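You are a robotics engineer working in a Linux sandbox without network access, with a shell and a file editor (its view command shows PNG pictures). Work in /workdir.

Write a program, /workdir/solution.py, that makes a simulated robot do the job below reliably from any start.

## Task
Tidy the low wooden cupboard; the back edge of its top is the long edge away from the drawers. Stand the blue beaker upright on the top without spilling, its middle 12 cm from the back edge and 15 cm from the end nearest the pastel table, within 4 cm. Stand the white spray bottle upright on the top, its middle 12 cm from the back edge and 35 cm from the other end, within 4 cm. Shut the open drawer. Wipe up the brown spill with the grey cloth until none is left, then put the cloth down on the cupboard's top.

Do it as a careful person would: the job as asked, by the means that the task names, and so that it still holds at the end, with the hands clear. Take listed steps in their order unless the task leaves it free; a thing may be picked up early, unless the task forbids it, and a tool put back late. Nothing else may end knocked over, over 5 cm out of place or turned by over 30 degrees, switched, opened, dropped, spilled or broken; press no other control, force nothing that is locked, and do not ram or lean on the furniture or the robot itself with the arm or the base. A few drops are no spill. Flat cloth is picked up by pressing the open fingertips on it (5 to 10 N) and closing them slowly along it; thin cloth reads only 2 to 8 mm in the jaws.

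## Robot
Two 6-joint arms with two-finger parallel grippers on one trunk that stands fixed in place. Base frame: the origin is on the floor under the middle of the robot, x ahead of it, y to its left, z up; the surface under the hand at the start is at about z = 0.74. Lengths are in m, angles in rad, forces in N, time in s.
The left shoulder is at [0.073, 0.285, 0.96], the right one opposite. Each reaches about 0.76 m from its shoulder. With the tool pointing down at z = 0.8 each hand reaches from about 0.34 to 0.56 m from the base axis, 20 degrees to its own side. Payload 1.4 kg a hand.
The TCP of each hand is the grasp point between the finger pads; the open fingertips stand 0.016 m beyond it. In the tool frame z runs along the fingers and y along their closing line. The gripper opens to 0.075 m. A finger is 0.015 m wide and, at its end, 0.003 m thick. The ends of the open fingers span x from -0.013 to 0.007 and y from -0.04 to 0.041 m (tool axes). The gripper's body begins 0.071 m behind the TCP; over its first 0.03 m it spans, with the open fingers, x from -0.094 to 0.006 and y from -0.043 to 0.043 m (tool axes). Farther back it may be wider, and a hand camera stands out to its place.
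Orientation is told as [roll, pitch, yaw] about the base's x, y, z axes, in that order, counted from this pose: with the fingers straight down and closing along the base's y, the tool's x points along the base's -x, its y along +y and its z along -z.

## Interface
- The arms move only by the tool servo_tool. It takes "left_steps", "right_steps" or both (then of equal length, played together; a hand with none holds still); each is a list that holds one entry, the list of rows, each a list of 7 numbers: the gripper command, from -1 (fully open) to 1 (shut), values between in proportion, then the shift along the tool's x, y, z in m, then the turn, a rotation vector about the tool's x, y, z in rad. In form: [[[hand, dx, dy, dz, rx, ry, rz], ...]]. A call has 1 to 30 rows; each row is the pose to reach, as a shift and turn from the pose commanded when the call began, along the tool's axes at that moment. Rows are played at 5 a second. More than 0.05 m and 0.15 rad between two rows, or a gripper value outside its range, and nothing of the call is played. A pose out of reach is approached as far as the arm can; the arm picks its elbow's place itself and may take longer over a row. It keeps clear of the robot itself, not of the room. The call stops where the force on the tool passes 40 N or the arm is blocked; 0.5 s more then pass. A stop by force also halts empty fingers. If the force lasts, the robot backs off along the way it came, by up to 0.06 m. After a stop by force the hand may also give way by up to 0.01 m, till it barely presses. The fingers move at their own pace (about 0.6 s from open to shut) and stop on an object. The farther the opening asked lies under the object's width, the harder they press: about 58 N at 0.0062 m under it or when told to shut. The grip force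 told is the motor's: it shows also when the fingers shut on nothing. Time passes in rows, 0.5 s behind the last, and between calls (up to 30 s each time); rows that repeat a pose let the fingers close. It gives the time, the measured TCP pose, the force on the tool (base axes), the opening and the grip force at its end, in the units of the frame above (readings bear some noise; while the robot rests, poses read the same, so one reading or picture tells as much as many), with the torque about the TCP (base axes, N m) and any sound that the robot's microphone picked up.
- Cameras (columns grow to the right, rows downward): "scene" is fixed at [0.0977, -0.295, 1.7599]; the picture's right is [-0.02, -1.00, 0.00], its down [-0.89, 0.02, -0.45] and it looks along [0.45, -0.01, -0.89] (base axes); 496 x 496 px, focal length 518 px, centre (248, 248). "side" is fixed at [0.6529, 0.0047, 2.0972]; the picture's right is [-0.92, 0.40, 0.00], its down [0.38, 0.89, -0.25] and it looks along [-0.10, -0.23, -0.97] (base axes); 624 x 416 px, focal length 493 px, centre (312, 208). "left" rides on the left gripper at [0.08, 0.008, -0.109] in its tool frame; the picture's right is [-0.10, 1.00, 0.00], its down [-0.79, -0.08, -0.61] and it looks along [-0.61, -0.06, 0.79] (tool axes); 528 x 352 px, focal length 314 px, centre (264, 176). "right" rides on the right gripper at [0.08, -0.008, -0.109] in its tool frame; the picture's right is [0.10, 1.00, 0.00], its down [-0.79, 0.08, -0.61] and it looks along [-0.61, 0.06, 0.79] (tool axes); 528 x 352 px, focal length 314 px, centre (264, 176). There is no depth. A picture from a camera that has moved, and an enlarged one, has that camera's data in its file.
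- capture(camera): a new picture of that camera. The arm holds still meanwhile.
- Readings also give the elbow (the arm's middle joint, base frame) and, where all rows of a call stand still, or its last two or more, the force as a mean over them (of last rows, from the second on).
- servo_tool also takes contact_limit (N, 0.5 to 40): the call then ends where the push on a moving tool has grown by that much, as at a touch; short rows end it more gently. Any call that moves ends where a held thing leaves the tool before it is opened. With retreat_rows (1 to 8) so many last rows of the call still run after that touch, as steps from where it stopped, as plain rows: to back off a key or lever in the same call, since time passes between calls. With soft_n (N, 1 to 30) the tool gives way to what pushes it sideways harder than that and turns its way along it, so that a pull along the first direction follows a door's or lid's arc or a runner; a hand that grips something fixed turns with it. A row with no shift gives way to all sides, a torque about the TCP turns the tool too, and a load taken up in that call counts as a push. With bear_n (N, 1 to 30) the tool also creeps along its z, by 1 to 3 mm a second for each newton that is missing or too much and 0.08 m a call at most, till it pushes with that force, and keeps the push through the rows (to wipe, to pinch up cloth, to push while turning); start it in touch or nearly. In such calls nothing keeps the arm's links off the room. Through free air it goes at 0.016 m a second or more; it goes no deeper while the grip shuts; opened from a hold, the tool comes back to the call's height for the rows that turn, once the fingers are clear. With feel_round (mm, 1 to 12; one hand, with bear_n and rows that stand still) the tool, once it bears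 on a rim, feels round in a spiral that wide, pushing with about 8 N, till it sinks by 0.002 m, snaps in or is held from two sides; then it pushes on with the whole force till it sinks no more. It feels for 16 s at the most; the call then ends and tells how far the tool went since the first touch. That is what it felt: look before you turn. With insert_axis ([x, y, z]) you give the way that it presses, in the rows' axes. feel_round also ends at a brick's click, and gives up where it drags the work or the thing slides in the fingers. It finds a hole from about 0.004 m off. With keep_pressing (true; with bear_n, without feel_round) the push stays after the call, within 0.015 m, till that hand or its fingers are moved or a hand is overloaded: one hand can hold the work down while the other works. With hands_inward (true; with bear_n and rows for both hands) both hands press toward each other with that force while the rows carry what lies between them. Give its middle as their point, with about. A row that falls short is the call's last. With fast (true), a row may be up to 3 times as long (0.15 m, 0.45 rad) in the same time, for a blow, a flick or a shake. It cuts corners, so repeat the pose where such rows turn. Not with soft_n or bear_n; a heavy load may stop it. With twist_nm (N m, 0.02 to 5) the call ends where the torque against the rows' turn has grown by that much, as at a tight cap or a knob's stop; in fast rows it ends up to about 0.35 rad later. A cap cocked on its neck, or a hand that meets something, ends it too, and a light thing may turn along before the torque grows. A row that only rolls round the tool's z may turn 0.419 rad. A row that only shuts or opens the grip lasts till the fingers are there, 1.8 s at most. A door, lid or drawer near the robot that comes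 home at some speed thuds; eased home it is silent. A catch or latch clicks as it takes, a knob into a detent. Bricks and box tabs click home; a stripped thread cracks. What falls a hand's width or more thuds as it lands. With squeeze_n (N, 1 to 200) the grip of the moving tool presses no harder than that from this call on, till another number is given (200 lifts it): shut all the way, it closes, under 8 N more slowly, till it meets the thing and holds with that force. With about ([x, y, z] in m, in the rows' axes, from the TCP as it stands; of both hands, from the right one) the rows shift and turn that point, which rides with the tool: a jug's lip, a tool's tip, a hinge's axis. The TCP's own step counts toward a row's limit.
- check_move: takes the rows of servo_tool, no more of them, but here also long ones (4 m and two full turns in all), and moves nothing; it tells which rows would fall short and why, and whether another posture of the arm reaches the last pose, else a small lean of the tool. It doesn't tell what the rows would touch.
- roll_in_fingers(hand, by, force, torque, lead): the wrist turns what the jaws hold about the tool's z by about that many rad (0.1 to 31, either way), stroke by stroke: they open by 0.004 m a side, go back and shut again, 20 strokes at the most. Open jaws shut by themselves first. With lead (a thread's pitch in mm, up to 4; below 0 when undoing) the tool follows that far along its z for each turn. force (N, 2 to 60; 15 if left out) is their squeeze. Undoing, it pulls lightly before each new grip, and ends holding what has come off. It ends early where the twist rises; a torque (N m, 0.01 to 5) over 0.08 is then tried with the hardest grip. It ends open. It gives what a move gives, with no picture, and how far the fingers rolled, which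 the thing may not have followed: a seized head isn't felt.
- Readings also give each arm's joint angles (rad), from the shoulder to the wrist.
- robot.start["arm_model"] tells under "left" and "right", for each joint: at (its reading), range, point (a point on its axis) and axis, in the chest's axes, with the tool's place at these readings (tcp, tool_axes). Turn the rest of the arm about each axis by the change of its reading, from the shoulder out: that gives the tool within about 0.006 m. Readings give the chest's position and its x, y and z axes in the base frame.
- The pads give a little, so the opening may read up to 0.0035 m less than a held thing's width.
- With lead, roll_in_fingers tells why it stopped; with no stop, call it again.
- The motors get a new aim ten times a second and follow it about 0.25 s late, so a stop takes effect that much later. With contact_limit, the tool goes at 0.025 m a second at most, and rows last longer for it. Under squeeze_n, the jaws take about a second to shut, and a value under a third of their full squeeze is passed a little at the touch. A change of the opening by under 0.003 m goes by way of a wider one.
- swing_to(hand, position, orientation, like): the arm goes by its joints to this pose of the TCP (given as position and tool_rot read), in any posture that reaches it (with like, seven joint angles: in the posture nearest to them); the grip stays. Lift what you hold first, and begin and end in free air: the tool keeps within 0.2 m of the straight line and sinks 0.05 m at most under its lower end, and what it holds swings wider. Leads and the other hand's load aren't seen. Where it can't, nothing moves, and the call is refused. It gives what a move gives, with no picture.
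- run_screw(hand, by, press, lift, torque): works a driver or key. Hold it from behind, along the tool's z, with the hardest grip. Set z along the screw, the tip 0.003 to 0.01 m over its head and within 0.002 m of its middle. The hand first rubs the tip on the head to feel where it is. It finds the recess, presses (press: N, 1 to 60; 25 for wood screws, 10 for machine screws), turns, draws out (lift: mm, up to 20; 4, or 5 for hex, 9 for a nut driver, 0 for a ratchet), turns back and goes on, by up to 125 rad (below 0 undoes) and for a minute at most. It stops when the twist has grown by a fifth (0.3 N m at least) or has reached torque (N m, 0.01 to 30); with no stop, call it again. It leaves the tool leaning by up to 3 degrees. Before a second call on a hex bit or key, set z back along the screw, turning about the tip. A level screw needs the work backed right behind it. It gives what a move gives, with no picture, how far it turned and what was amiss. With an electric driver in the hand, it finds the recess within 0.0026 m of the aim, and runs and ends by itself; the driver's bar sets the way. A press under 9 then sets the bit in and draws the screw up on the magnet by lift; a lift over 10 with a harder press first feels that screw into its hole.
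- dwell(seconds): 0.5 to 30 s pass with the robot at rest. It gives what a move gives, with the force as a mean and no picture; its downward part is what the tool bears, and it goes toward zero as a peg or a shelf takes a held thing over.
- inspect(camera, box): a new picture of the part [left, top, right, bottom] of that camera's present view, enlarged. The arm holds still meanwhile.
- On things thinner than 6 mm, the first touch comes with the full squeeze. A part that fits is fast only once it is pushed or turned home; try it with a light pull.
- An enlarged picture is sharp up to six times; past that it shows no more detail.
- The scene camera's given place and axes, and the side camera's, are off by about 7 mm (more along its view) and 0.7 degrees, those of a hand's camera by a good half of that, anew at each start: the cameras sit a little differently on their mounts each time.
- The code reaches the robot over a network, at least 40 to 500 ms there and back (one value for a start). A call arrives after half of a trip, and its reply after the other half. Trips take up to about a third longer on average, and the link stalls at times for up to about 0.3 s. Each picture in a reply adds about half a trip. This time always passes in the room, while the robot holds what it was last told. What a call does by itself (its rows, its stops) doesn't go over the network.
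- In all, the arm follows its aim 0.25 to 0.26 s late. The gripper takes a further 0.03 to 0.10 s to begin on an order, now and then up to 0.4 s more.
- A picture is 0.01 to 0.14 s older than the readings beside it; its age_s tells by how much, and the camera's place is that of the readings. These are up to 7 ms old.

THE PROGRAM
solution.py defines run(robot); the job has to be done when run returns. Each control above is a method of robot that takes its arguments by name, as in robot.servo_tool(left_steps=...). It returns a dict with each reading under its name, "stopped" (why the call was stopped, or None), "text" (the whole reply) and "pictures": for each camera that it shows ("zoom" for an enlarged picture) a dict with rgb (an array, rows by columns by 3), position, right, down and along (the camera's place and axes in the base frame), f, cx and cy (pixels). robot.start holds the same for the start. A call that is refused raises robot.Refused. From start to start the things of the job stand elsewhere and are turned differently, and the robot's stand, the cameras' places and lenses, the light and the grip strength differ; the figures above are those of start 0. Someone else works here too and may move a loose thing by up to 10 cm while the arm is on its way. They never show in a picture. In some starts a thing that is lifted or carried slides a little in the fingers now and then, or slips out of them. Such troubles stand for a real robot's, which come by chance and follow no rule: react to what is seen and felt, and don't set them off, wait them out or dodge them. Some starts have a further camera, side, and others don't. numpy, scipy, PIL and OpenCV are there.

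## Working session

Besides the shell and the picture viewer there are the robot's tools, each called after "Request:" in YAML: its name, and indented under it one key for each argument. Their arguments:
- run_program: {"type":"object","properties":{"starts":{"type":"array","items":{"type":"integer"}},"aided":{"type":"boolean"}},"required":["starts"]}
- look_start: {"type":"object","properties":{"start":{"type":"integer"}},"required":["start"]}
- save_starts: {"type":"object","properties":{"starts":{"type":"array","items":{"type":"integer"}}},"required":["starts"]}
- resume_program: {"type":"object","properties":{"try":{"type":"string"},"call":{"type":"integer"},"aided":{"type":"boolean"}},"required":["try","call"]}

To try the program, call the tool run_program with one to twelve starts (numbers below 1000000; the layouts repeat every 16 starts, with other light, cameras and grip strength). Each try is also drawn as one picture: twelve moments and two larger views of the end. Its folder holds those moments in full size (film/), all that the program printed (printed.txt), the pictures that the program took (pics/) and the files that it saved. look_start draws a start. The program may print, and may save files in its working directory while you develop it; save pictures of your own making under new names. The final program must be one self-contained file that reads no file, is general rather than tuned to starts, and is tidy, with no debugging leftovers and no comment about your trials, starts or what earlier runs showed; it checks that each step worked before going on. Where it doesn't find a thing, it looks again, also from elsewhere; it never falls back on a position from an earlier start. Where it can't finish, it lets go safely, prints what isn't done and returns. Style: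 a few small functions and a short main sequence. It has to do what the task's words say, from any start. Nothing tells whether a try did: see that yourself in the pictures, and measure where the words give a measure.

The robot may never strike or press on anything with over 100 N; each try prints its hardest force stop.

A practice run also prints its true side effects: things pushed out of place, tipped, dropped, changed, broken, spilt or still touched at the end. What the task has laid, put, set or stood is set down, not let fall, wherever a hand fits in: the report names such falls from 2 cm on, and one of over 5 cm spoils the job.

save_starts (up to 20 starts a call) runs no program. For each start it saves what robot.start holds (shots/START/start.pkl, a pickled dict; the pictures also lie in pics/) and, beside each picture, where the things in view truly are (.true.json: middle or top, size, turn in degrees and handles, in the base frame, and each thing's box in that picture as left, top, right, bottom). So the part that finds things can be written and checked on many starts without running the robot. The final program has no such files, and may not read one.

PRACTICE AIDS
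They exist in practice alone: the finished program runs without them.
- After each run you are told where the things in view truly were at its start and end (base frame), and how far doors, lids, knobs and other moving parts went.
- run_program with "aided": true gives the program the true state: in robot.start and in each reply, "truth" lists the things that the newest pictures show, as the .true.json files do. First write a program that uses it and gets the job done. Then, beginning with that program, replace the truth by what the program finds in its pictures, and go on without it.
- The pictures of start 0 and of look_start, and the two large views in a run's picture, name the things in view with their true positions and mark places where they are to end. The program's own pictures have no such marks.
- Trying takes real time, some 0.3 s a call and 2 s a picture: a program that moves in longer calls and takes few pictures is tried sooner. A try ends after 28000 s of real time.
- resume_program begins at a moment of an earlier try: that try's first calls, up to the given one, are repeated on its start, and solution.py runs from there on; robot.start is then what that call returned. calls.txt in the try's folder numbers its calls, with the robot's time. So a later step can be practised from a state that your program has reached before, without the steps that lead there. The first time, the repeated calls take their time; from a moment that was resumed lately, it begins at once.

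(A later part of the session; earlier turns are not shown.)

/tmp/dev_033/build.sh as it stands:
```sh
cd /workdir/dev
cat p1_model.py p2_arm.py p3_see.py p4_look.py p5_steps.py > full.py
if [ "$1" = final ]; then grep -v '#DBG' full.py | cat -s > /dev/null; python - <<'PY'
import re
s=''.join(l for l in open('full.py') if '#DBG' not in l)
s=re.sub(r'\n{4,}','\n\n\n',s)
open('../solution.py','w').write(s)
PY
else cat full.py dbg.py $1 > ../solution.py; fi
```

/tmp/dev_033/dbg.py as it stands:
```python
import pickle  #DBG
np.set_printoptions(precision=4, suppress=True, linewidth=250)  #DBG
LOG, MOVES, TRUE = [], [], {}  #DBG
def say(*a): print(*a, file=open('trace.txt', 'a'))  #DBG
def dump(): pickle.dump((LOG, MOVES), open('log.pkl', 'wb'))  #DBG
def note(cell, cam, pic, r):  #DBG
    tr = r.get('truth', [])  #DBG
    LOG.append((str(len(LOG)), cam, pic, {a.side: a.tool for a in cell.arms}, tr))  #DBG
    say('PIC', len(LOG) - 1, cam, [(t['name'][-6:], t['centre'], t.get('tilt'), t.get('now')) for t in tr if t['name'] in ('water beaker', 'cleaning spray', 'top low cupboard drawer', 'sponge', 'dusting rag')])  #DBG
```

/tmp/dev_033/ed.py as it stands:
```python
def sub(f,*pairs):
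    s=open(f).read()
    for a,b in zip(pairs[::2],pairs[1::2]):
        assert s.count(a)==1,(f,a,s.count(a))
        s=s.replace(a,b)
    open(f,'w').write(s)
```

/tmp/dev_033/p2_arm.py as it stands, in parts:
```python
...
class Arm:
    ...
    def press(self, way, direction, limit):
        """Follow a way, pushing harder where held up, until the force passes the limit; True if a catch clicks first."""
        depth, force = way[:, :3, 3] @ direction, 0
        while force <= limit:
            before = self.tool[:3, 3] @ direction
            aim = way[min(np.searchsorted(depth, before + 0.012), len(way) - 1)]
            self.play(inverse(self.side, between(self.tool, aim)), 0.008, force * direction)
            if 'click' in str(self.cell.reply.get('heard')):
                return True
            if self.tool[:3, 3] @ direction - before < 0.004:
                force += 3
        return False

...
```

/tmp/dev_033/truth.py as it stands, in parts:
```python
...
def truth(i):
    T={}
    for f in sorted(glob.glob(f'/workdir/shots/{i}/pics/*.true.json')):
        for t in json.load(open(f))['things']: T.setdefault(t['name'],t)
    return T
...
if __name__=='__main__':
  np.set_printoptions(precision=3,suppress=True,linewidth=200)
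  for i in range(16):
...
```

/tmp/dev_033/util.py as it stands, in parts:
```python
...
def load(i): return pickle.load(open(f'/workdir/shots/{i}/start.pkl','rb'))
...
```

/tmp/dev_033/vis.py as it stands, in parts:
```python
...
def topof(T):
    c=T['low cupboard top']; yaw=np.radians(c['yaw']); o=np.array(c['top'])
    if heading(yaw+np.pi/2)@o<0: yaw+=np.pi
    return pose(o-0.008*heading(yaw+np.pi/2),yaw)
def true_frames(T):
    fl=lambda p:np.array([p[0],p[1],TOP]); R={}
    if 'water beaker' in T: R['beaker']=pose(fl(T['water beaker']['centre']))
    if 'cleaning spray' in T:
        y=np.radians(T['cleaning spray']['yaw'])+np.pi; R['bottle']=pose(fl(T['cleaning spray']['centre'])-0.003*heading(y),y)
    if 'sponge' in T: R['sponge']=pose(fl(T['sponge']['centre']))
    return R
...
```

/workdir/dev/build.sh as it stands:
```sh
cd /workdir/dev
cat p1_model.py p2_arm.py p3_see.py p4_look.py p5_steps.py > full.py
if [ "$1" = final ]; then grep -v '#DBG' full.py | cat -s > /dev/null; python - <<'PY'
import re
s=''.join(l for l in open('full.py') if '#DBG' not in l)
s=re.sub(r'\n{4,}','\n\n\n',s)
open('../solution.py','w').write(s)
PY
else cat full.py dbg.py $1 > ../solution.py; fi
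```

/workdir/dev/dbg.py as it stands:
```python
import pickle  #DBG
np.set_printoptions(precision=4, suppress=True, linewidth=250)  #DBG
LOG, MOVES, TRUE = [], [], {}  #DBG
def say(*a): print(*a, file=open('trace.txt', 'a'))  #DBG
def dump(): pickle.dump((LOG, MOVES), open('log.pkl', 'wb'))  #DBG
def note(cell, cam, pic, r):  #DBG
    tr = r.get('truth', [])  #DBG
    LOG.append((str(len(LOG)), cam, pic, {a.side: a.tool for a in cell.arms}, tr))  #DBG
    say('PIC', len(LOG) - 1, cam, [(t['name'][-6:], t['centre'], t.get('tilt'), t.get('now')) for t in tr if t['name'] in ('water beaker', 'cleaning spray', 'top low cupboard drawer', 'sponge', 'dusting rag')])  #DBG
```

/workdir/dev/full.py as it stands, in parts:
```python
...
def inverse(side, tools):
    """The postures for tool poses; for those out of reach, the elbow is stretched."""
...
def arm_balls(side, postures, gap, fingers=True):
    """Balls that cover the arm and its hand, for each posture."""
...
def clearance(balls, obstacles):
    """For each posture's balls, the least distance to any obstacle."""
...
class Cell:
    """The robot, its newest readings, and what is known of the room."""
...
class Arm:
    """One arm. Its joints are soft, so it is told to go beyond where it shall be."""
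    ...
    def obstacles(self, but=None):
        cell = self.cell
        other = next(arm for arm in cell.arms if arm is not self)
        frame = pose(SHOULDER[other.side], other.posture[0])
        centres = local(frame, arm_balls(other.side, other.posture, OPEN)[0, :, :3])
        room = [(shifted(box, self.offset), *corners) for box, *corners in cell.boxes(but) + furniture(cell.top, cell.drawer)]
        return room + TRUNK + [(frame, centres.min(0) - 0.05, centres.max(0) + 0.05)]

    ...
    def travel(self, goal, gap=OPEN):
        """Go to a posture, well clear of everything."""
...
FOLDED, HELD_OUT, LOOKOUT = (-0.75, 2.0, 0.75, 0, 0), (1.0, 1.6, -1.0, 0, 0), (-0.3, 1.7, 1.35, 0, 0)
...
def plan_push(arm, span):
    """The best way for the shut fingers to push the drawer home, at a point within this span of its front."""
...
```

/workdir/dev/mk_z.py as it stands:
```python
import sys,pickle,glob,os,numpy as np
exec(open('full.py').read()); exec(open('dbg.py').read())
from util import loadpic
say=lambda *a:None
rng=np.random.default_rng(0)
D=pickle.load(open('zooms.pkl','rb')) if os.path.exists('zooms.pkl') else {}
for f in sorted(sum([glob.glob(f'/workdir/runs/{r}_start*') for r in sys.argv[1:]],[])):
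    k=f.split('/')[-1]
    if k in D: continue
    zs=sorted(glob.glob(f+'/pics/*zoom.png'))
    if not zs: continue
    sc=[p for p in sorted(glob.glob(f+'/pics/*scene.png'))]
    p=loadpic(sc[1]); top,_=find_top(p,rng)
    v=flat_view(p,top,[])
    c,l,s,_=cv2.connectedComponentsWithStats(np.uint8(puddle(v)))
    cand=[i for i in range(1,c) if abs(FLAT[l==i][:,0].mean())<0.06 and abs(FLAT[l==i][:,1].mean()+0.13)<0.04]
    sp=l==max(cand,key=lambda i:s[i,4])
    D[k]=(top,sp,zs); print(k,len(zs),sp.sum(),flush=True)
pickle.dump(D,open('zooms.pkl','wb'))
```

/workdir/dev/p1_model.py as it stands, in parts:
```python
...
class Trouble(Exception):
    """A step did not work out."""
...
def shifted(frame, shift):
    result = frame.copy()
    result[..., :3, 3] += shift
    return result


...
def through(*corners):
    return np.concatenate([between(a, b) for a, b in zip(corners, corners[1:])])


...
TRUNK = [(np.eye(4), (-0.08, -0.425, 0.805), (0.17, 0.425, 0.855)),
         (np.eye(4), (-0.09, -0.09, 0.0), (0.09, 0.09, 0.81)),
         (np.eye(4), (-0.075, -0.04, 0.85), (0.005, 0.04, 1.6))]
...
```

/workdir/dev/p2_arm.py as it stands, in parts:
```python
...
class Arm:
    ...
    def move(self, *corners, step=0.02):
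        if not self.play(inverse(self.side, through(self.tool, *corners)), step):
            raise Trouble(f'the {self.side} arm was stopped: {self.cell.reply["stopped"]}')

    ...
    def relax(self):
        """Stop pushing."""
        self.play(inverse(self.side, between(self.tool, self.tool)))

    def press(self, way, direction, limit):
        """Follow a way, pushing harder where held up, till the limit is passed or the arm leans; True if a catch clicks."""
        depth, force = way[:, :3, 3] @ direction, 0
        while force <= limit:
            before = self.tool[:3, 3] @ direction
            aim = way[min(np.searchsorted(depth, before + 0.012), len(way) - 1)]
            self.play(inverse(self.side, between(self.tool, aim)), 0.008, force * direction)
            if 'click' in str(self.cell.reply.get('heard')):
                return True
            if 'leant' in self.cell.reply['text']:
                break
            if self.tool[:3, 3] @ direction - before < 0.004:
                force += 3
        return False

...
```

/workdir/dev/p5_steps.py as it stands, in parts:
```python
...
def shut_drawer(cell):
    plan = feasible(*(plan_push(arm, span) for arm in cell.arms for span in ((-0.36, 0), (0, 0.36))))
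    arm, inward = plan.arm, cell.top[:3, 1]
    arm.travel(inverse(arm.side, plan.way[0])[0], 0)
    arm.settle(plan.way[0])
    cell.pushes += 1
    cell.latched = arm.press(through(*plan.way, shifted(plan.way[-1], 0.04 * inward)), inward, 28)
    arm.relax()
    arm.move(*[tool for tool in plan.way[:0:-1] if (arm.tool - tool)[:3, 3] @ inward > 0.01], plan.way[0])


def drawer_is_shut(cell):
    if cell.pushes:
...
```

```bash
cd /workdir/runs; grep -H "plan wipe.* 0\.\|plan wipe.* -0\.0\|stains" 042*/trace.txt | cut -c1-250;  grep -n "STEP wipe" -A75 042_start150/trace.txt | tail -55 | cut -c1-200; cd ../dev; export OMP_NUM_THREADS=1; python mk_z.py 042; python t_z2.py 042
```

```text
042_start148/trace.txt:plan wipe left -3.7521 [ 0.     -3.818  -0.0077  0.255  -0.0042  0.2564] trunk [-1.2 -1.2 -1.2 -1.2 -1.2 -1.2] slack [-0.2 -0.2 -0.2 -0.2 -0.2 -0.2] elbow [0.24 0.24 0.24 0.24 0.24 0.24]
042_start148/trace.txt:plan wipe right 0.0119 [ 0.0095  2.7485 -0.0359  0.2679 -0.3048 -0.1936] trunk [0.123 0.123 0.154 0.035 0.036 0.148] slack [0.44 0.44 0.64 0.68 0.82 0.52] elbow [0.88 0.88 1.64 2.27 2.05 1.42]
042_start148/trace.txt:stains 0 
042_start149/trace.txt:plan wipe left -3.7521 [ 0.0007  0.809   0.0031  0.2465 -0.0018  0.2474] trunk [-1.2 -1.2 -1.2 -1.2 -1.2 -1.2] slack [-0.2 -0.2 -0.2 -0.2 -0.2 -0.2] elbow [0.24 0.24 0.24 0.24 0.24 0.24]
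042_start149/trace.txt:plan wipe right 0.0116 [ 0.0098  2.9941  0.0403  0.2479 -0.4551 -0.1905] trunk [0.124 0.124 0.157 0.036 0.035 0.151] slack [0.45 0.45 0.67 0.64 0.85 0.55] elbow [0.89 0.89 1.7  2.31 2.1  1.48]
042_start149/trace.txt:stains 0 
042_start150/trace.txt:plan wipe left -3.7521 [ 0.     -2.5448 -0.003   0.2537  0.0327  0.2551] trunk [-1.2 -1.2 -1.2 -1.2 -1.2 -1.2] slack [-0.2 -0.2 -0.2 -0.2 -0.2 -0.2] elbow [0.24 0.24 0.24 0.24 0.24 0.24]
042_start150/trace.txt:plan wipe right 0.0098 [ 0.0091 -3.4286 -0.0629  0.2919  0.739  -0.2   ] trunk [0.124 0.124 0.157 0.035 0.044 0.153] slack [0.45 0.45 0.61 0.69 0.75 0.6 ] elbow [0.89 0.89 1.6  2.26 2.2  1.53]
042_start150/trace.txt:stains 0 
042_start17/trace.txt:plan wipe left 0.015 [ 0.0004  2.3985  0.0016  0.1498 -0.0046  0.1449] trunk [0.043 0.043 0.036 0.123 0.156 0.108] slack [0.9  0.9  0.64 1.03 0.84 1.02] elbow [2.05 2.05 2.31 1.92 1.5  1.88]
042_start17/trace.txt:plan wipe right -3.7521 [ 0.0008  0.1317 -0.0019  0.2541 -0.0149  0.2552] trunk [-1.2 -1.2 -1.2 -1.2 -1.2 -1.2] slack [-0.2 -0.2 -0.2 -0.2 -0.2 -0.2] elbow [0.24 0.24 0.24 0.24 0.24 0.24]
042_start17/trace.txt:stains 0 
042_start18/trace.txt:plan wipe left -0.0171 [ 0.0564  2.5687  0.0158  0.8083 -0.2227  0.9569] trunk [0.096 0.096 0.142 0.121 0.085 0.085] slack [0.2  0.2  1.01 1.   0.16 0.15] elbow [0.65 0.65 1.57 1.57 0.6  0.59]
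042_start18/trace.txt:plan wipe right 0.0049 [0.0504 3.5192 0.0309 0.7444 0.0126 0.2469] trunk [0.11  0.11  0.144 0.114 0.164 0.12 ] slack [0.38 0.38 0.83 0.97 1.02 0.38] elbow [0.82 0.82 1.27 1.98 1.66 0.82]
042_start18/trace.txt:stains 0 
042_start24/trace.txt:plan wipe left -3.7521 [ 0.0004 -2.8536  0.0084  0.2514  0.0031  0.2522] trunk [-1.2 -1.2 -1.2 -1.2 -1.2 -1.2] slack [-0.2 -0.2 -0.2 -0.2 -0.2 -0.2] elbow [0.24 0.24 0.24 0.24 0.24 0.24]
042_start24/trace.txt:plan wipe right 0.0076 [ 0.0438  3.5018 -0.015   0.6628 -0.029   0.2055] trunk [0.114 0.114 0.15  0.113 0.161 0.122] slack [0.4  0.4  0.84 0.96 0.94 0.41] elbow [0.84 0.84 1.38 1.99 1.59 0.85]
042_start24/trace.txt:stains 0 
042_start26/trace.txt:plan wipe left -3.7521 [ 0.0006 -1.3481  0.0089  0.2528 -0.0029  0.2543] trunk [-1.2 -1.2 -1.2 -1.2 -1.2 -1.2] slack [-0.2 -0.2 -0.2 -0.2 -0.2 -0.2] elbow [0.24 0.24 0.24 0.24 0.24 0.24]
042_start26/trace.txt:plan wipe right 0.0129 [ 0.0227 -2.9187 -0.0164  0.4301 -0.0054  0.1544] trunk [0.121 0.121 0.139 0.049 0.124 0.15 ] slack [0.42 0.42 0.99 0.67 1.01 0.79] elbow [0.86 0.86 1.81 2.28 1.85 1.38]
042_start26/trace.txt:stains 0 
042_start50/trace.txt:plan wipe left -0.0148 [ 0.0388  2.5967  0.0133  0.8506 -0.2378  0.9429] trunk [0.091 0.091 0.143 0.119 0.084 0.084] slack [0.14 0.14 1.01 1.01 0.13 0.12] elbow [0.58 0.58 1.57 1.57 0.57 0.56]
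042_start50/trace.txt:plan wipe right 0.0061 [ 0.0494  3.5507 -0.014   0.7034 -0.0666  0.22  ] trunk [0.112 0.112 0.145 0.107 0.164 0.122] slack [0.39 0.39 0.81 0.97 0.99 0.41] elbow [0.83 0.83 1.28 1.98 1.66 0.85]
042_start50/trace.txt:stains 0 
042_start67/trace.txt:plan wipe left -3.7521 [ 0.0015  2.164  -0.0063  0.249   0.0097  0.2501] trunk [-1.2 -1.2 -1.2 -1.2 -1.2 -1.2] slack [-0.2 -0.2 -0.2 -0.2 -0.2 -0.2] elbow [0.24 0.24 0.24 0.24 0.24 0.24]
042_start67/trace.txt:plan wipe right 0.0057 [ 0.0488  3.5817 -0.0152  0.7161 -0.0122  0.2301] trunk [0.111 0.111 0.146 0.107 0.165 0.121] slack [0.37 0.37 0.83 0.95 1.   0.4 ] elbow [0.81 0.81 1.3  2.   1.66 0.84]
042_start67/trace.txt:stains 0 
67-bare 0.0
68-    r 2 t 134.1 [0.5808, -0.427, 0.8] err [4. 8. 8.] F [0.3, -0.9, 1.6] gap 0.0748 q [-0.24  1.12  0.83  0.9  -0.    0.08] lag [ 11. -11. -10.  12.  16.  19.]   
69-    r 1 t 135.0 [0.5769, -0.4312, 0.7912] err [-0.  4. -1.] F [4.2, -0.4, 1.2] gap 0.0748 q [-0.25  1.12  0.85  0.88 -0.02  0.07] lag [ 14. -14.   5.   3.  15.  20.]   
70-    r 2 t 136.0 [0.5776, -0.4318, 0.7779] err [0. 4. 1.] F [5.6, -0.6, 1.2] gap 0.0748 q [-0.25  1.13  0.88  0.83 -0.02  0.07] lag [ 14. -19.   5.   2.  15.  20.]   
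71-    r 2 t 137.1 [0.5772, -0.4312, 0.7652] err [ 0.  4. -0.] F [0.4, -0.2, 1.7] gap 0.0748 q [-0.25  1.15  0.89  0.8  -0.02  0.07] lag [ 16. -15.   5.   3.  15.  20.]   
72-    r 2 t 138.2 [0.5778, -0.4315, 0.7623] err [ 1.  4. 12.] F [0.8, -1.0, 6.3] gap 0.0747 q [-0.25  1.16  0.9   0.79 -0.02  0.07] lag [ 16. -38.  -3.  28.  12.  20.]   
73-    r 2 t 139.2 [0.5771, -0.4321, 0.7608] err [-0.  3. 11.] F [-3.9, 1.8, 8.6] gap 0.0747 q [-0.25  1.16  0.91  0.78 -0.03  0.06] lag [ 16. -57.  -5.  13.   5.  19.]   
74-    r 29 t 149.9 [0.576, -0.4339, 0.763] err [-1.  1.  2.] F [4.2, -1.2, 3.0] gap 0.0041 q [-0.25  1.15  0.91  0.78 -0.03  0.06] lag [ 14. -28.  19.  -4.   5.  13.]   
75-    r 1 t 150.8 [0.576, -0.4339, 0.763] err [-1.  1.  2.] F [3.9, -1.8, 3.0] gap 0.0041 q [-0.25  1.15  0.91  0.78 -0.03  0.06] lag [ 14. -28.  19.  -4.   5.  12.]   
76-    r 16 t 154.7 [0.3957, -0.3228, 0.7989] err [-3.  4. -9.] F [7.9, 0.3, -1.8] gap 0.0041 q [ 0.02  0.77  1.57  1.01 -0.07 -0.39] lag [15. 11. -0. -4. 21. 35.]   
77-    r 1 t 155.6 [0.3981, -0.3232, 0.7917] err [-0.  4. -1.] F [-5.6, 0.3, 2.1] gap 0.0041 q [ 0.02  0.77  1.58  0.97 -0.07 -0.39] lag [ 15. -13.  -1.  -0.  21.  35.]   
78-    r 2 t 156.7 [0.3992, -0.3229, 0.7775] err [1. 4. 0.] F [0.1, 0.0, 2.8] gap 0.0041 q [ 0.02  0.8   1.59  0.93 -0.07 -0.39] lag [ 15. -12.  -7.   6.  21.  33.]   
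79-    r 2 t 157.7 [0.3977, -0.3225, 0.7651] err [-1.  5.  3.] F [-4.7, -0.7, 4.8] gap 0.0041 q [ 0.02  0.83  1.59  0.9  -0.07 -0.39] lag [ 17. -16. -10.  22.  21.  33.]   
80-    r 2 t 158.8 [0.397, -0.3231, 0.7606] err [-2.  4. 10.] F [-5.7, 0.5, 7.6] gap 0.0041 q [ 0.02  0.84  1.59  0.89 -0.08 -0.39] lag [ 17. -31. -14.  45.  19.  33.]   
81-    r 1 t 159.6 [0.3973, -0.323, 0.7595] err [-1.  4. 13.] F [-1.5, -0.5, 7.6] gap 0.0041 q [ 0.02  0.85  1.59  0.89 -0.08 -0.39] lag [ 17. -39. -15.  51.  19.  33.]   
82-    r 8 t 161.9 [0.2719, -0.3221, 0.76] err [2. 4. 1.] F [6.0, -1.2, 6.8] gap 0.0041 q [ 0.04  0.5   2.26  0.56 -0.08 -0.39] lag [ 27. -28. -26.   7.  -4.  27.]   
83-    r 2 t 162.9 [0.2688, -0.3431, 0.7594] err [-1. 10. -0.] F [1.1, 4.3, 8.4] gap 0.0041 q [-0.05  0.5   2.26  0.56 -0.08 -0.47] lag [ 42. -24. -10.  55.  46.  49.]   
84-    r 1 t 163.8 [0.2678, -0.352, 0.7593] err [-3. 11. -0.] F [-1.8, 3.7, 9.2] gap 0.0041 q [-0.09  0.5   2.26  0.56 -0.08 -0.5 ] lag [ 39. -26.   0.  63.  50.  55.]   
85-    r 7 t 165.9 [0.3931, -0.3516, 0.7594] err [-5.  2. -0.] F [-6.0, -0.6, 7.2] gap 0.0041 q [-0.05  0.84  1.62  0.88 -0.09 -0.47] lag [ 13. -34.  14.  93.  -4.  26.]   
86-    r 2 t 166.9 [0.3921, -0.3733, 0.7596] err [-6.  8.  0.] F [-1.8, 3.6, 6.4] gap 0.0041 q [-0.11  0.84  1.6   0.88 -0.1  -0.52] lag [ 31. -35.   5.  68.  33.  42.]   
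87-    r 1 t 167.9 [0.3995, -0.381, 0.7594] err [-5.  7. -0.] F [2.9, 1.0, 6.8] gap 0.0041 q [-0.12  0.87  1.55  0.91 -0.1  -0.54] lag [ 26. -30.   2.  91.  27.  41.]   
88-    r 8 t 170.1 [0.2772, -0.3752, 0.7599] err [7. 5. 0.] F [6.2, 0.1, 9.5] gap 0.0041 q [-0.15  0.5   2.25  0.54 -0.11 -0.57] lag [ 34. -32. -27. -11.  -3.  34.]   
89-    r 1 t 171.0 [0.2692, -0.3798, 0.7599] err [7. 5. 0.] F [5.4, 1.9, 10.5] gap 0.0041 q [-0.17  0.48  2.28  0.52 -0.12 -0.59] lag [ 40. -30. -24.   3.  10.  39.]   
90-    r 2 t 172.0 [0.2666, -0.398, 0.7598] err [-3.  9.  0.] F [-0.7, 4.9, 11.5] gap 0.0041 q [-0.24  0.5   2.25  0.55 -0.11 -0.66] lag [ 36. -33.   8.  56.  34.  45.]   
91-    r 1 t 172.9 [0.2674, -0.4059, 0.76] err [-5. 10.  1.] F [-2.7, 3.8, 10.6] gap 0.0041 q [-0.27  0.52  2.22  0.57 -0.11 -0.69] lag [ 32. -28.   8.  83.  33.  47.]   
92-    r 7 t 174.9 [0.3923, -0.4049, 0.7599] err [-6.  3.  0.] F [-0.3, 0.4, 5.2] gap 0.0041 q [-0.18  0.85  1.58  0.88 -0.12 -0.6 ] lag [ 13. -33.  12.  94. -16.  27.]   
93-    r 2 t 176.0 [0.3942, -0.4284, 0.7599] err [-4.  6.  0.] F [-2.9, 3.5, 7.4] gap 0.0041 q [-0.24  0.87  1.54  0.9  -0.12 -0.65] lag [ 28. -34.   0.  70.  22.  40.]   
94-    r 8 t 178.2 [0.2771, -0.4318, 0.7608] err [8. 2. 1.] F [6.2, -0.1, 9.6] gap 0.0041 q [-0.33  0.53  2.19  0.54 -0.15 -0.75] lag [ 31. -33. -30. -12.  -9.  30.]   
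95-    r 6 t 180.1 [0.2646, -0.326, 0.7594] err [-6.  0. -0.] F [2.5, -1.6, 5.7] gap 0.0041 q [ 0.03  0.5   2.27  0.57 -0.09 -0.39] lag [ 15. -17.  -4.  57. -48.  19.]   
96-    r 3 t 181.4 [0.2909, -0.3238, 0.7592] err [-5.  3. -0.] F [-4.6, -1.2, 8.5] gap 0.0041 q [ 0.03  0.56  2.16  0.62 -0.09 -0.39] lag [ 22. -20.  11.  96.  -5.  33.]   
97-    r 6 t 183.2 [0.2901, -0.4215, 0.7596] err [-5. 12.  0.] F [-2.3, 4.4, 10.4] gap 0.0041 q [-0.3   0.58  2.1   0.62 -0.11 -0.72] lag [ 35. -32.  10.  70.  41.  50.]   
98-    r 1 t 184.1 [0.2928, -0.4339, 0.7598] err [-7. 12.  0.] F [-1.8, 5.1, 9.3] gap 0.0041 q [-0.34  0.61  2.06  0.64 -0.12 -0.75] lag [ 33. -32.  17.  85.  30.  49.]   
99-    r 2 t 185.1 [0.3102, -0.4276, 0.7598] err [-11.   6.   0.] F [-8.1, 1.0, 10.0] gap 0.0041 q [-0.29  0.65  1.98  0.69 -0.13 -0.71] lag [ 13. -29.  21. 100. -16.  27.]   
100-    r 1 t 186.0 [0.3203, -0.4331, 0.7597] err [-11.   7.   0.] F [-8.0, 2.5, 8.7] gap 0.0041 q [-0.3   0.68  1.93  0.71 -0.14 -0.71] lag [ 22. -32.  27.  98.  -5.  37.]   
101-    r 7 t 188.0 [0.3206, -0.3268, 0.7589] err [-1. -0. -1.] F [0.1, -2.5, 8.3] gap 0.0041 q [ 0.02  0.64  2.02  0.68 -0.1  -0.4 ] lag [ 11. -17. -14.  56. -54.  18.]   
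102-    r 3 t 189.3 [0.3442, -0.3248, 0.7591] err [-3.  2. -0.] F [-4.7, -0.7, 6.6] gap 0.0041 q [ 0.02  0.69  1.9   0.74 -0.09 -0.4 ] lag [ 18. -24.  10.  93. -10.  31.]   
103-    r 6 t 191.2 [0.3443, -0.4236, 0.7592] err [-2. 11. -0.] F [-4.6, 4.5, 9.5] gap 0.0041 q [-0.26  0.71  1.85  0.74 -0.11 -0.68] lag [ 32. -41.  12.  52.  44.  40.]   
104-    r 1 t 192.0 [0.3453, -0.4335, 0.7595] err [-3. 11.  0.] F [-3.8, 4.3, 9.4] gap 0.0041 q [-0.29  0.73  1.82  0.76 -0.11 -0.7 ] lag [ 34. -33.   5.  74.  40.  45.]   
105-    r 2 t 193.1 [0.363, -0.429, 0.7596] err [-9.  5.  0.] F [-7.0, 0.5, 8.5] gap 0.0041 q [-0.26  0.79  1.71  0.82 -0.12 -0.68] lag [ 11. -34.  20.  99.  -8.  27.]   
106-    r 1 t 193.9 [0.3733, -0.4341, 0.7596] err [-8.  6.  0.] F [-5.6, 1.8, 7.8] gap 0.0041 q [-0.26  0.82  1.66  0.84 -0.13 -0.68] lag [ 18. -36.  23.  91.  -0.  35.]   
107-    r 7 t 196.0 [0.3719, -0.3248, 0.759] err [-1.  2. -0.] F [0.5, -2.9, 6.3] gap 0.0041 q [ 0.02  0.77  1.75  0.81 -0.09 -0.4 ] lag [ 13. -25. -13.  54. -47.  16.]   
108-    r 3 t 197.2 [0.3965, -0.3252, 0.7588] err [-2.  2. -1.] F [-4.0, -0.3, 7.0] gap 0.0041 q [ 0.02  0.84  1.61  0.88 -0.09 -0.4 ] lag [ 19. -29.   7.  89.  -6.  27.]   
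109-    r 6 t 199.1 [0.3959, -0.4259, 0.7595] err [-2.  9.  0.] F [-3.1, 3.6, 7.1] gap 0.0041 q [-0.24  0.86  1.56  0.88 -0.1  -0.66] lag [ 29. -46.  13.  46.  43.  35.]   
110-    r 1 t 199.9 [0.3977, -0.4341, 0.7598] err [-2.  9.  0.] F [-2.4, 3.7, 7.5] gap 0.0041 q [-0.25  0.88  1.52  0.9  -0.11 -0.67] lag [ 30. -38.   6.  64.  35.  38.]   
111-    r 16 t 203.8 [0.5732, -0.4338, 0.806] err [-4.  2. -5.] F [-10.9, 2.2, 0.4] gap 0.0041 q [-0.25  1.1   0.84  0.92 -0.02  0.04] lag [ 11. -22.  38. -13.  15.  -9.]   
112-    r 4 t 205.3 [0.5769, -0.434, 0.7735] err [-0.  1.  1.] F [2.0, -1.1, 2.6] gap 0.0041 q [-0.25  1.14  0.89  0.82 -0.02  0.04] lag [ 13. -19.   9.  -1.  15.  -9.]   
113-    r 1 t 206.1 [0.5772, -0.432, 0.7689] err [ 0.  2. -5.] F [8.4, -2.7, 1.9] gap 0.0041 q [-0.25  1.14  0.91  0.8  -0.02  0.03] lag [13. -7.  8. -9. 12.  7.]   
114-    r 1 t 207.3 [0.5752, -0.4322, 0.7665] err [-2.  2. -7.] F [-3.3, 0.8, 0.6] gap 0.075 q [-0.25  1.14  0.92  0.79 -0.02  0.03] lag [ 13.  -7.  15. -13.   9.   7.]   
115-    r 4 t 208.8 [0.5703, -0.4309, 0.8184] err [ -5.   1. -18.] F [5.6, -0.9, -1.3] gap 0.075 q [-0.25  1.09  0.81  0.98 -0.02  0.03] lag [  8.   0.  42. -29.  14.  12.]   
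116-    r 30 t 215.6 [0.0676, -0.6183, 1.1863] err [113. -88.  39.] F [0.0, -2.8, 4.9] gap 0.075 q [-1.57 -0.46  1.73  0.74  0.04 -0.02] lag [ -2.   5. -28.  10.  11.   1.]   
117-    r 5 t 217.4 [-0.0469, -0.5307, 1.1547] err [-1.  0.  7.] F [1.0, -2.2, 4.6] gap 0.075 q [-2.03 -0.74  1.97  0.76  0.04 -0.  ] lag [-28.   8. -26.   7.  37.  -3.]   
118-PIC 9 zoom []
119-stains 0 
120-PIC 10 scene []
121-cloth 0.06893024 [-0.258 -0.081  0.   ]
042_start148 1 2144
042_start149 1 2145
042_start150 1 2169
042_start17 1 1928
042_start18 1 2118
042_start24 1 2075
042_start26 1 2201
042_start50 1 2097
042_start67 1 2192
```

View /workdir/dev/v.png

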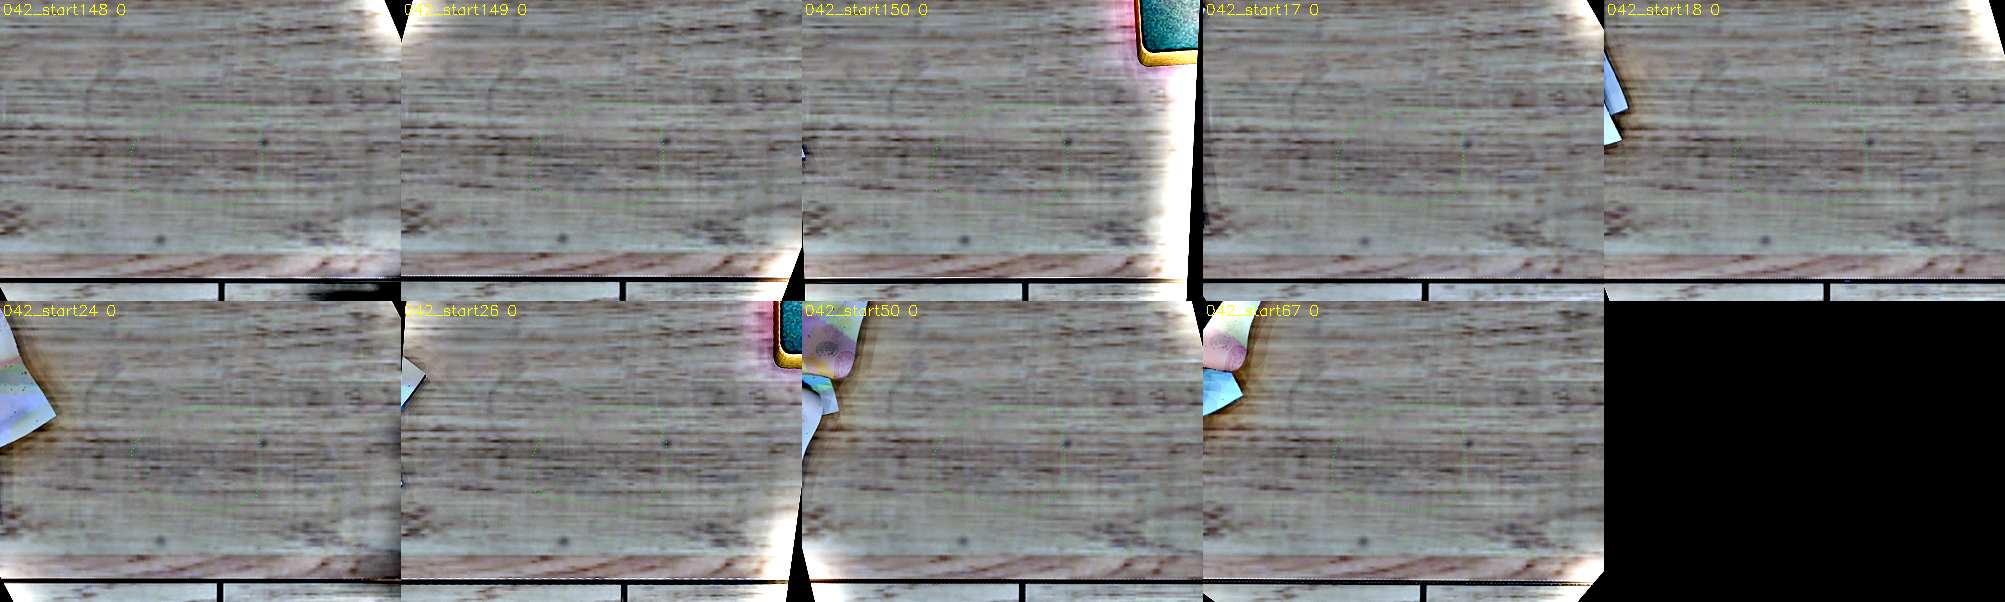

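```bash
cd /workdir/dev; export OMP_NUM_THREADS=1; cat > t_route.py <<'E'
import sys,time,os
exec(open('full.py').read()); exec(open('dbg.py').read())
from truth import truth
from util import load
src=open('vis.py').read(); exec(src[src.index('np.set_print'):])
say=lambda *a:None
class R: pass
Arm.play=lambda s,p,*a:True
for i in map(int,sys.argv[1:]):
    r=R(); r.start=dict(load(i)); T=truth(i)
    r.start['left_joint angles']=[-1.2,FOLDED[0],0,FOLDED[1],FOLDED[2],np.pi/2,0]
    r.start['right_joint angles']=[-0.8,FOLDED[0],0,FOLDED[1],FOLDED[2],np.pi/2,0]
    cell=Cell(r); cell.rng=np.random.default_rng(i); cell.top=topof(T); cell.things=true_frames(T); cell.drawer=0.1; arm=cell.arms[1]
    for seed in range(4):
        arm.offset=cell.rng.uniform(-.03,.03,3)*(seed>0)
        plan=plan_push(arm,(0,.36)); q=inverse('right',plan.way[0])[0]; res=[]
        for k in range(5):
            t=time.time()
            try: arm.travel(q,0); res.append(round(time.time()-t,1))
            except Trouble: res.append('FAIL %.0f'%(time.time()-t))
        print(i,q.round(2),arm.offset.round(3),clearance(arm_balls('right',q,0),arm.obstacles()).round(3),res,flush=True)
E
(python t_route.py 2 3 > a.txt & python t_route.py 18 8 > b.txt; wait); cat a.txt b.txt
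```

```text
2 [ 0.89  1.57  2.   -0.44 -0.    0.54] [-0. -0.  0.] [0.022] [0.2, 0.5, 0.7, 0.1, 0.3]
2 [ 1.01  1.52  1.76 -0.03 -0.14  0.12] [ 0.017 -0.011  0.03 ] [0.02] [0.5, 0.1, 0.6, 0.1, 0.2]
2 [ 0.92  1.61  1.93 -0.39 -0.01  0.61] [-0.006  0.012 -0.027] [0.022] [1.6, 2.4, 1.3, 0.6, 1.6]
2 [ 0.9   1.58  1.99 -0.4  -0.07  0.45] [ 0.026 -0.013 -0.003] [0.02] [0.4, 1.2, 0.5, 0.6, 0.2]
3 [ 0.89  1.57  2.   -0.43 -0.    0.53] [-0. -0.  0.] [0.022] [0.3, 0.7, 0.5, 1.0, 0.6]
3 [ 0.95  1.56  1.89 -0.27 -0.08  0.55] [0.025 0.028 0.003] [0.02] [1.3, 1.0, 0.3, 0.3, 0.7]
3 [ 0.94  1.5   1.96 -0.32 -0.    0.54] [-0.026  0.012  0.023] [0.016] [0.4, 0.5, 0.7, 0.3, 0.7]
3 [ 0.92  1.59  1.94 -0.37 -0.03  0.66] [-0.002  0.018 -0.011] [0.021] [0.3, 0.2, 0.5, 3.4, 0.9]
18 [ 0.95  1.55  1.89 -0.29 -0.01  0.16] [-0.  0. -0.] [0.021] [0.5, 0.2, 0.1, 0.6, 0.2]
18 [ 0.94  1.52  1.95 -0.33 -0.    0.5 ] [-0.025  0.009  0.014] [0.02] [0.6, 0.9, 0.4, 0.5, 1.5]
18 [ 1.02  1.53  1.69  0.05 -0.16  0.28] [0.025 0.021 0.024] [0.021] [0.2, 0.6, 0.5, 0.3, 0.4]
18 [ 0.95  1.52  1.92 -0.29 -0.01  0.51] [-0.026  0.015  0.021] [0.016] [1.2, 0.8, 0.6, 1.1, 0.6]
8 [ 0.82  1.62  2.12 -0.59 -0.01 -0.23] [-0.  0. -0.] [0.021] [0.5, 0.4, 0.5, 0.4, 0.5]
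8 [ 0.83  1.66  2.1  -0.59 -0.03 -0.22] [-0.009 -0.017 -0.009] [0.02] [0.1, 0.4, 0.3, 0.2, 0.2]
8 [ 0.88  1.66  2.   -0.43 -0.14 -0.34] [ 0.024 -0.029 -0.008] [0.021] [0.3, 0.8, 0.2, 0.4, 0.2]
8 [ 0.84  1.61  2.1  -0.57 -0.01 -0.33] [0.012 0.008 0.007] [0.02] [0.3, 0.3, 0.3, 0.2, 0.5]
```

```bash
cd /workdir/dev; export OMP_NUM_THREADS=1; cat > e.py <<'E'
from ed import sub
sub('p2_arm.py','''            if 'leant' in self.cell.reply['text']:
                break
''','''            if 'leant' in self.cell.reply['text']:
                raise Trouble(f'the {self.side} arm leans on something')
''','''        """Follow a way, pushing harder where held up, till the limit is passed or the arm leans; True if a catch clicks."""''',
'''        """Follow a way, pushing harder where held up, until the force passes the limit; True if a catch clicks first."""''')
sub('p5_steps.py','''    cell.latched = arm.press(through(*plan.way, shifted(plan.way[-1], 0.04 * inward)), inward, 28)
    arm.relax()
    arm.move(*[tool for tool in plan.way[:0:-1] if (arm.tool - tool)[:3, 3] @ inward > 0.01], plan.way[0])
''','''    try:
        cell.latched = arm.press(through(*plan.way, shifted(plan.way[-1], 0.04 * inward)), inward, 28)
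    finally:
        arm.relax()
        arm.move(*[tool for tool in plan.way[:0:-1] if (arm.tool - tool)[:3, 3] @ inward > 0.01], plan.way[0])
''')
E
python e.py; bash build.sh
cat > t_short.py <<'E'
import sys, glob, pickle, re
exec(open('p1_model.py').read())
np.set_printoptions(precision=3, suppress=True, linewidth=200)
for d in sorted(glob.glob('../runs/041_*')+glob.glob('../runs/033_*')+glob.glob('../runs/042_*')):
    LOG, M = pickle.load(open(d+'/log.pkl','rb')); k=0; step='init'; res={}; spots={}
    for l in open(d+'/trace.txt'):
        if l.startswith('STEP'): step=l.split()[3][:6]
        m=re.match(r'spot (\w+) ([\d.]+) \[(.*)\]',l)
        if m and float(m[2])>.14: spots.setdefault(m[1],[]).append((step,np.array(m[3].split(),float)))
        if re.match(r'    [lr] \d',l):
            side,before,rows,goal,q,*_=M[k]; k+=1
            res[step]=min(res.get(step,1),clearance(arm_balls(side,rows,0.005),TRUNK).min())
    b=[p for s,p in spots['bottle'] if s in('init','beaker')][:5]; sp=[p for s,p in spots.get('sponge',[])]
    cl=[l for l in open(d+'/trace.txt') if l.startswith('cloth')][0].split('[')[1].split()[:2]
    print(d[8:],{s:round(v*1000) for s,v in res.items()},'bottle',np.ptp(b,axis=0).max().round(3),'sponge',np.ptp(sp,axis=0).max().round(3),'cloth',cl)
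E
python t_short.py; grep -c MOVED ../runs/03*/trace.txt ../runs/04*/trace.txt | grep -v ":0"; grep -H TROUBLE ../runs/033*/trace.txt ../runs/041*/trace.txt; grep -H Trouble ../runs/038*/printed.txt
```

```text
033_start112 {'init': 109, 'beaker': 108, 'bottle': 101, 'drawer': 30, 'the': 35} bottle 0.0 sponge 0.0 cloth ['-0.2775', '-0.0825']
033_start39 {'init': 157, 'beaker': 120, 'bottle': 56, 'drawer': 22, 'the': 2} bottle 0.0 sponge 0.0 cloth ['-0.2775', '-0.081']
033_start41 {'init': 67, 'beaker': 87, 'bottle': 139, 'drawer': 26, 'the': 25} bottle 0.0 sponge 0.0 cloth ['-0.285', '-0.084']
033_start47 {'init': 86, 'beaker': 86, 'bottle': 40, 'drawer': 24, 'the': -4} bottle 0.0 sponge 0.001 cloth ['-0.2775', '-0.078']
033_start50 {'init': 90, 'beaker': 90, 'bottle': 106, 'drawer': -56, 'the': 78} bottle 0.001 sponge 0.001 cloth ['-0.2775', '-0.0825']
033_start52 {'init': 131, 'beaker': 86, 'bottle': 111, 'drawer': 26, 'the': -12} bottle 0.001 sponge 0.0 cloth ['-0.279', '-0.0795']
033_start56 {'init': 67, 'beaker': 90, 'bottle': 90, 'drawer': 24, 'the': 87} bottle 0.0 sponge 0.0 cloth ['-0.276', '-0.0825']
033_start60 {'init': 85, 'beaker': 86, 'bottle': 82, 'drawer': 31, 'the': 29} bottle 0.001 sponge 0.011 cloth ['-0.2805', '-0.078']
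033_start67 {'init': 67, 'beaker': 90, 'bottle': 90, 'drawer': 7, 'the': 99} bottle 0.0 sponge 0.01 cloth ['-0.2775', '-0.0825']
033_start70 {'init': 86, 'beaker': 86, 'bottle': 66, 'drawer': 23, 'the': -8} bottle 0.001 sponge 0.001 cloth ['-0.2745', '-0.078']
033_start81 {'init': 156, 'beaker': 86, 'bottle': 72, 'drawer': 23, 'the': 0} bottle 0.0 sponge 0.356 cloth ['-0.2775', '-0.075']
033_start93 {'init': 108, 'beaker': 62, 'bottle': 89, 'drawer': 26, 'the': -1} bottle 0.001 sponge 0.019 cloth ['-0.2775', '-0.081']
041_start135 {'init': 67, 'beaker': 90, 'bottle': 78, 'drawer': 25, 'the': 10} bottle 0.0 sponge 0.0 cloth ['-0.2775', '-0.078']
041_start138 {'init': 108, 'beaker': 109, 'bottle': 110, 'drawer': 28, 'the': 15} bottle 0.002 sponge 0.002 cloth ['-0.2805', '-0.0825']
041_start143 {'init': 113, 'beaker': 92, 'bottle': 38, 'drawer': 25, 'the': -3} bottle 0.001 sponge 0.001 cloth ['-0.276', '-0.0795']
041_start144 {'init': 67, 'beaker': 67, 'bottle': 67, 'drawer': 28, 'the': 13} bottle 0.002 sponge 0.002 cloth ['-0.2805', '-0.081']
041_start148 {'init': 140, 'beaker': 88, 'bottle': 111, 'drawer': 30, 'the': -14} bottle 0.0 sponge 0.034 cloth ['-0.2775', '-0.081']
041_start149 {'init': 86, 'beaker': 47, 'bottle': 82, 'drawer': 21, 'the': -1} bottle 0.001 sponge 0.001 cloth ['-0.2775', '-0.0795']
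041_start150 {'init': 113, 'beaker': 104, 'bottle': 63, 'drawer': 25, 'the': -42} bottle 0.0 sponge 0.0 cloth ['-0.276', '-0.081']
041_start153 {'init': 67, 'beaker': 86, 'bottle': 86, 'drawer': 26, 'the': 11} bottle 0.001 sponge 0.001 cloth ['-0.285', '-0.0675']
041_start155 {'init': 85, 'beaker': 82, 'bottle': 92, 'drawer': 27, 'the': 40} bottle 0.001 sponge 0.001 cloth ['-0.276', '-0.0765']
../runs/035_start0/trace.txt:1
../runs/035_start1/trace.txt:2
../runs/035_start10/trace.txt:1
../runs/035_start2/trace.txt:1
../runs/035_start47/trace.txt:2
../runs/035_start52/trace.txt:2
../runs/036_start0/trace.txt:2
../runs/036_start10/trace.txt:1
../runs/036_start2/trace.txt:1
../runs/038_start135/printed.txt:Trouble: row 1 steps farther than a row can; nothing moved
../runs/038_start143/printed.txt:Trouble: the cloth has been moved
../runs/038_start143/printed.txt:Trouble: the cloth has been moved
../runs/038_start143/printed.txt:Trouble: the cloth has been moved
../runs/038_start143/printed.txt:Trouble: the cloth has been moved
../runs/038_start143/printed.txt:Trouble: the cloth has been movedTraceback (most recent call last):
  File "/workdir/dev/t_short.py", line 15, in <module>
    print(d[8:],{s:round(v*1000) for s,v in res.items()},'bottle',np.ptp(b,axis=0).max().round(3),'sponge',np.ptp(sp,axis=0).max().round(3),'cloth',cl)
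                                                                                                           ~~~~~~^^^^^^^^^^^
    return _methods._ptp(a, axis=axis, out=out, **kwargs)
           ~~~~~~~~~~~~~^^^^^^^^^^^^^^^^^^^^^^^^^^^^^^^^^
    umr_maximum(a, axis, None, out, keepdims),
    ~~~~~~~~~~~^^^^^^^^^^^^^^^^^^^^^^^^^^^^^^
ValueError: zero-size array to reduction operation maximum which has no identity
```

```bash
cd /workdir/dev; bash build.sh; python -c "import ast;ast.parse(open('../solution.py').read())"; tail -3 ../solution.py | cut -c1-80
```

```text
    tr = r.get('truth', [])  #DBG
    LOG.append((str(len(LOG)), cam, pic, {a.side: a.tool for a in cell.arms}, tr
    say('PIC', len(LOG) - 1, cam, [(t['name'][-6:], t['centre'], t.get('tilt'), 
```

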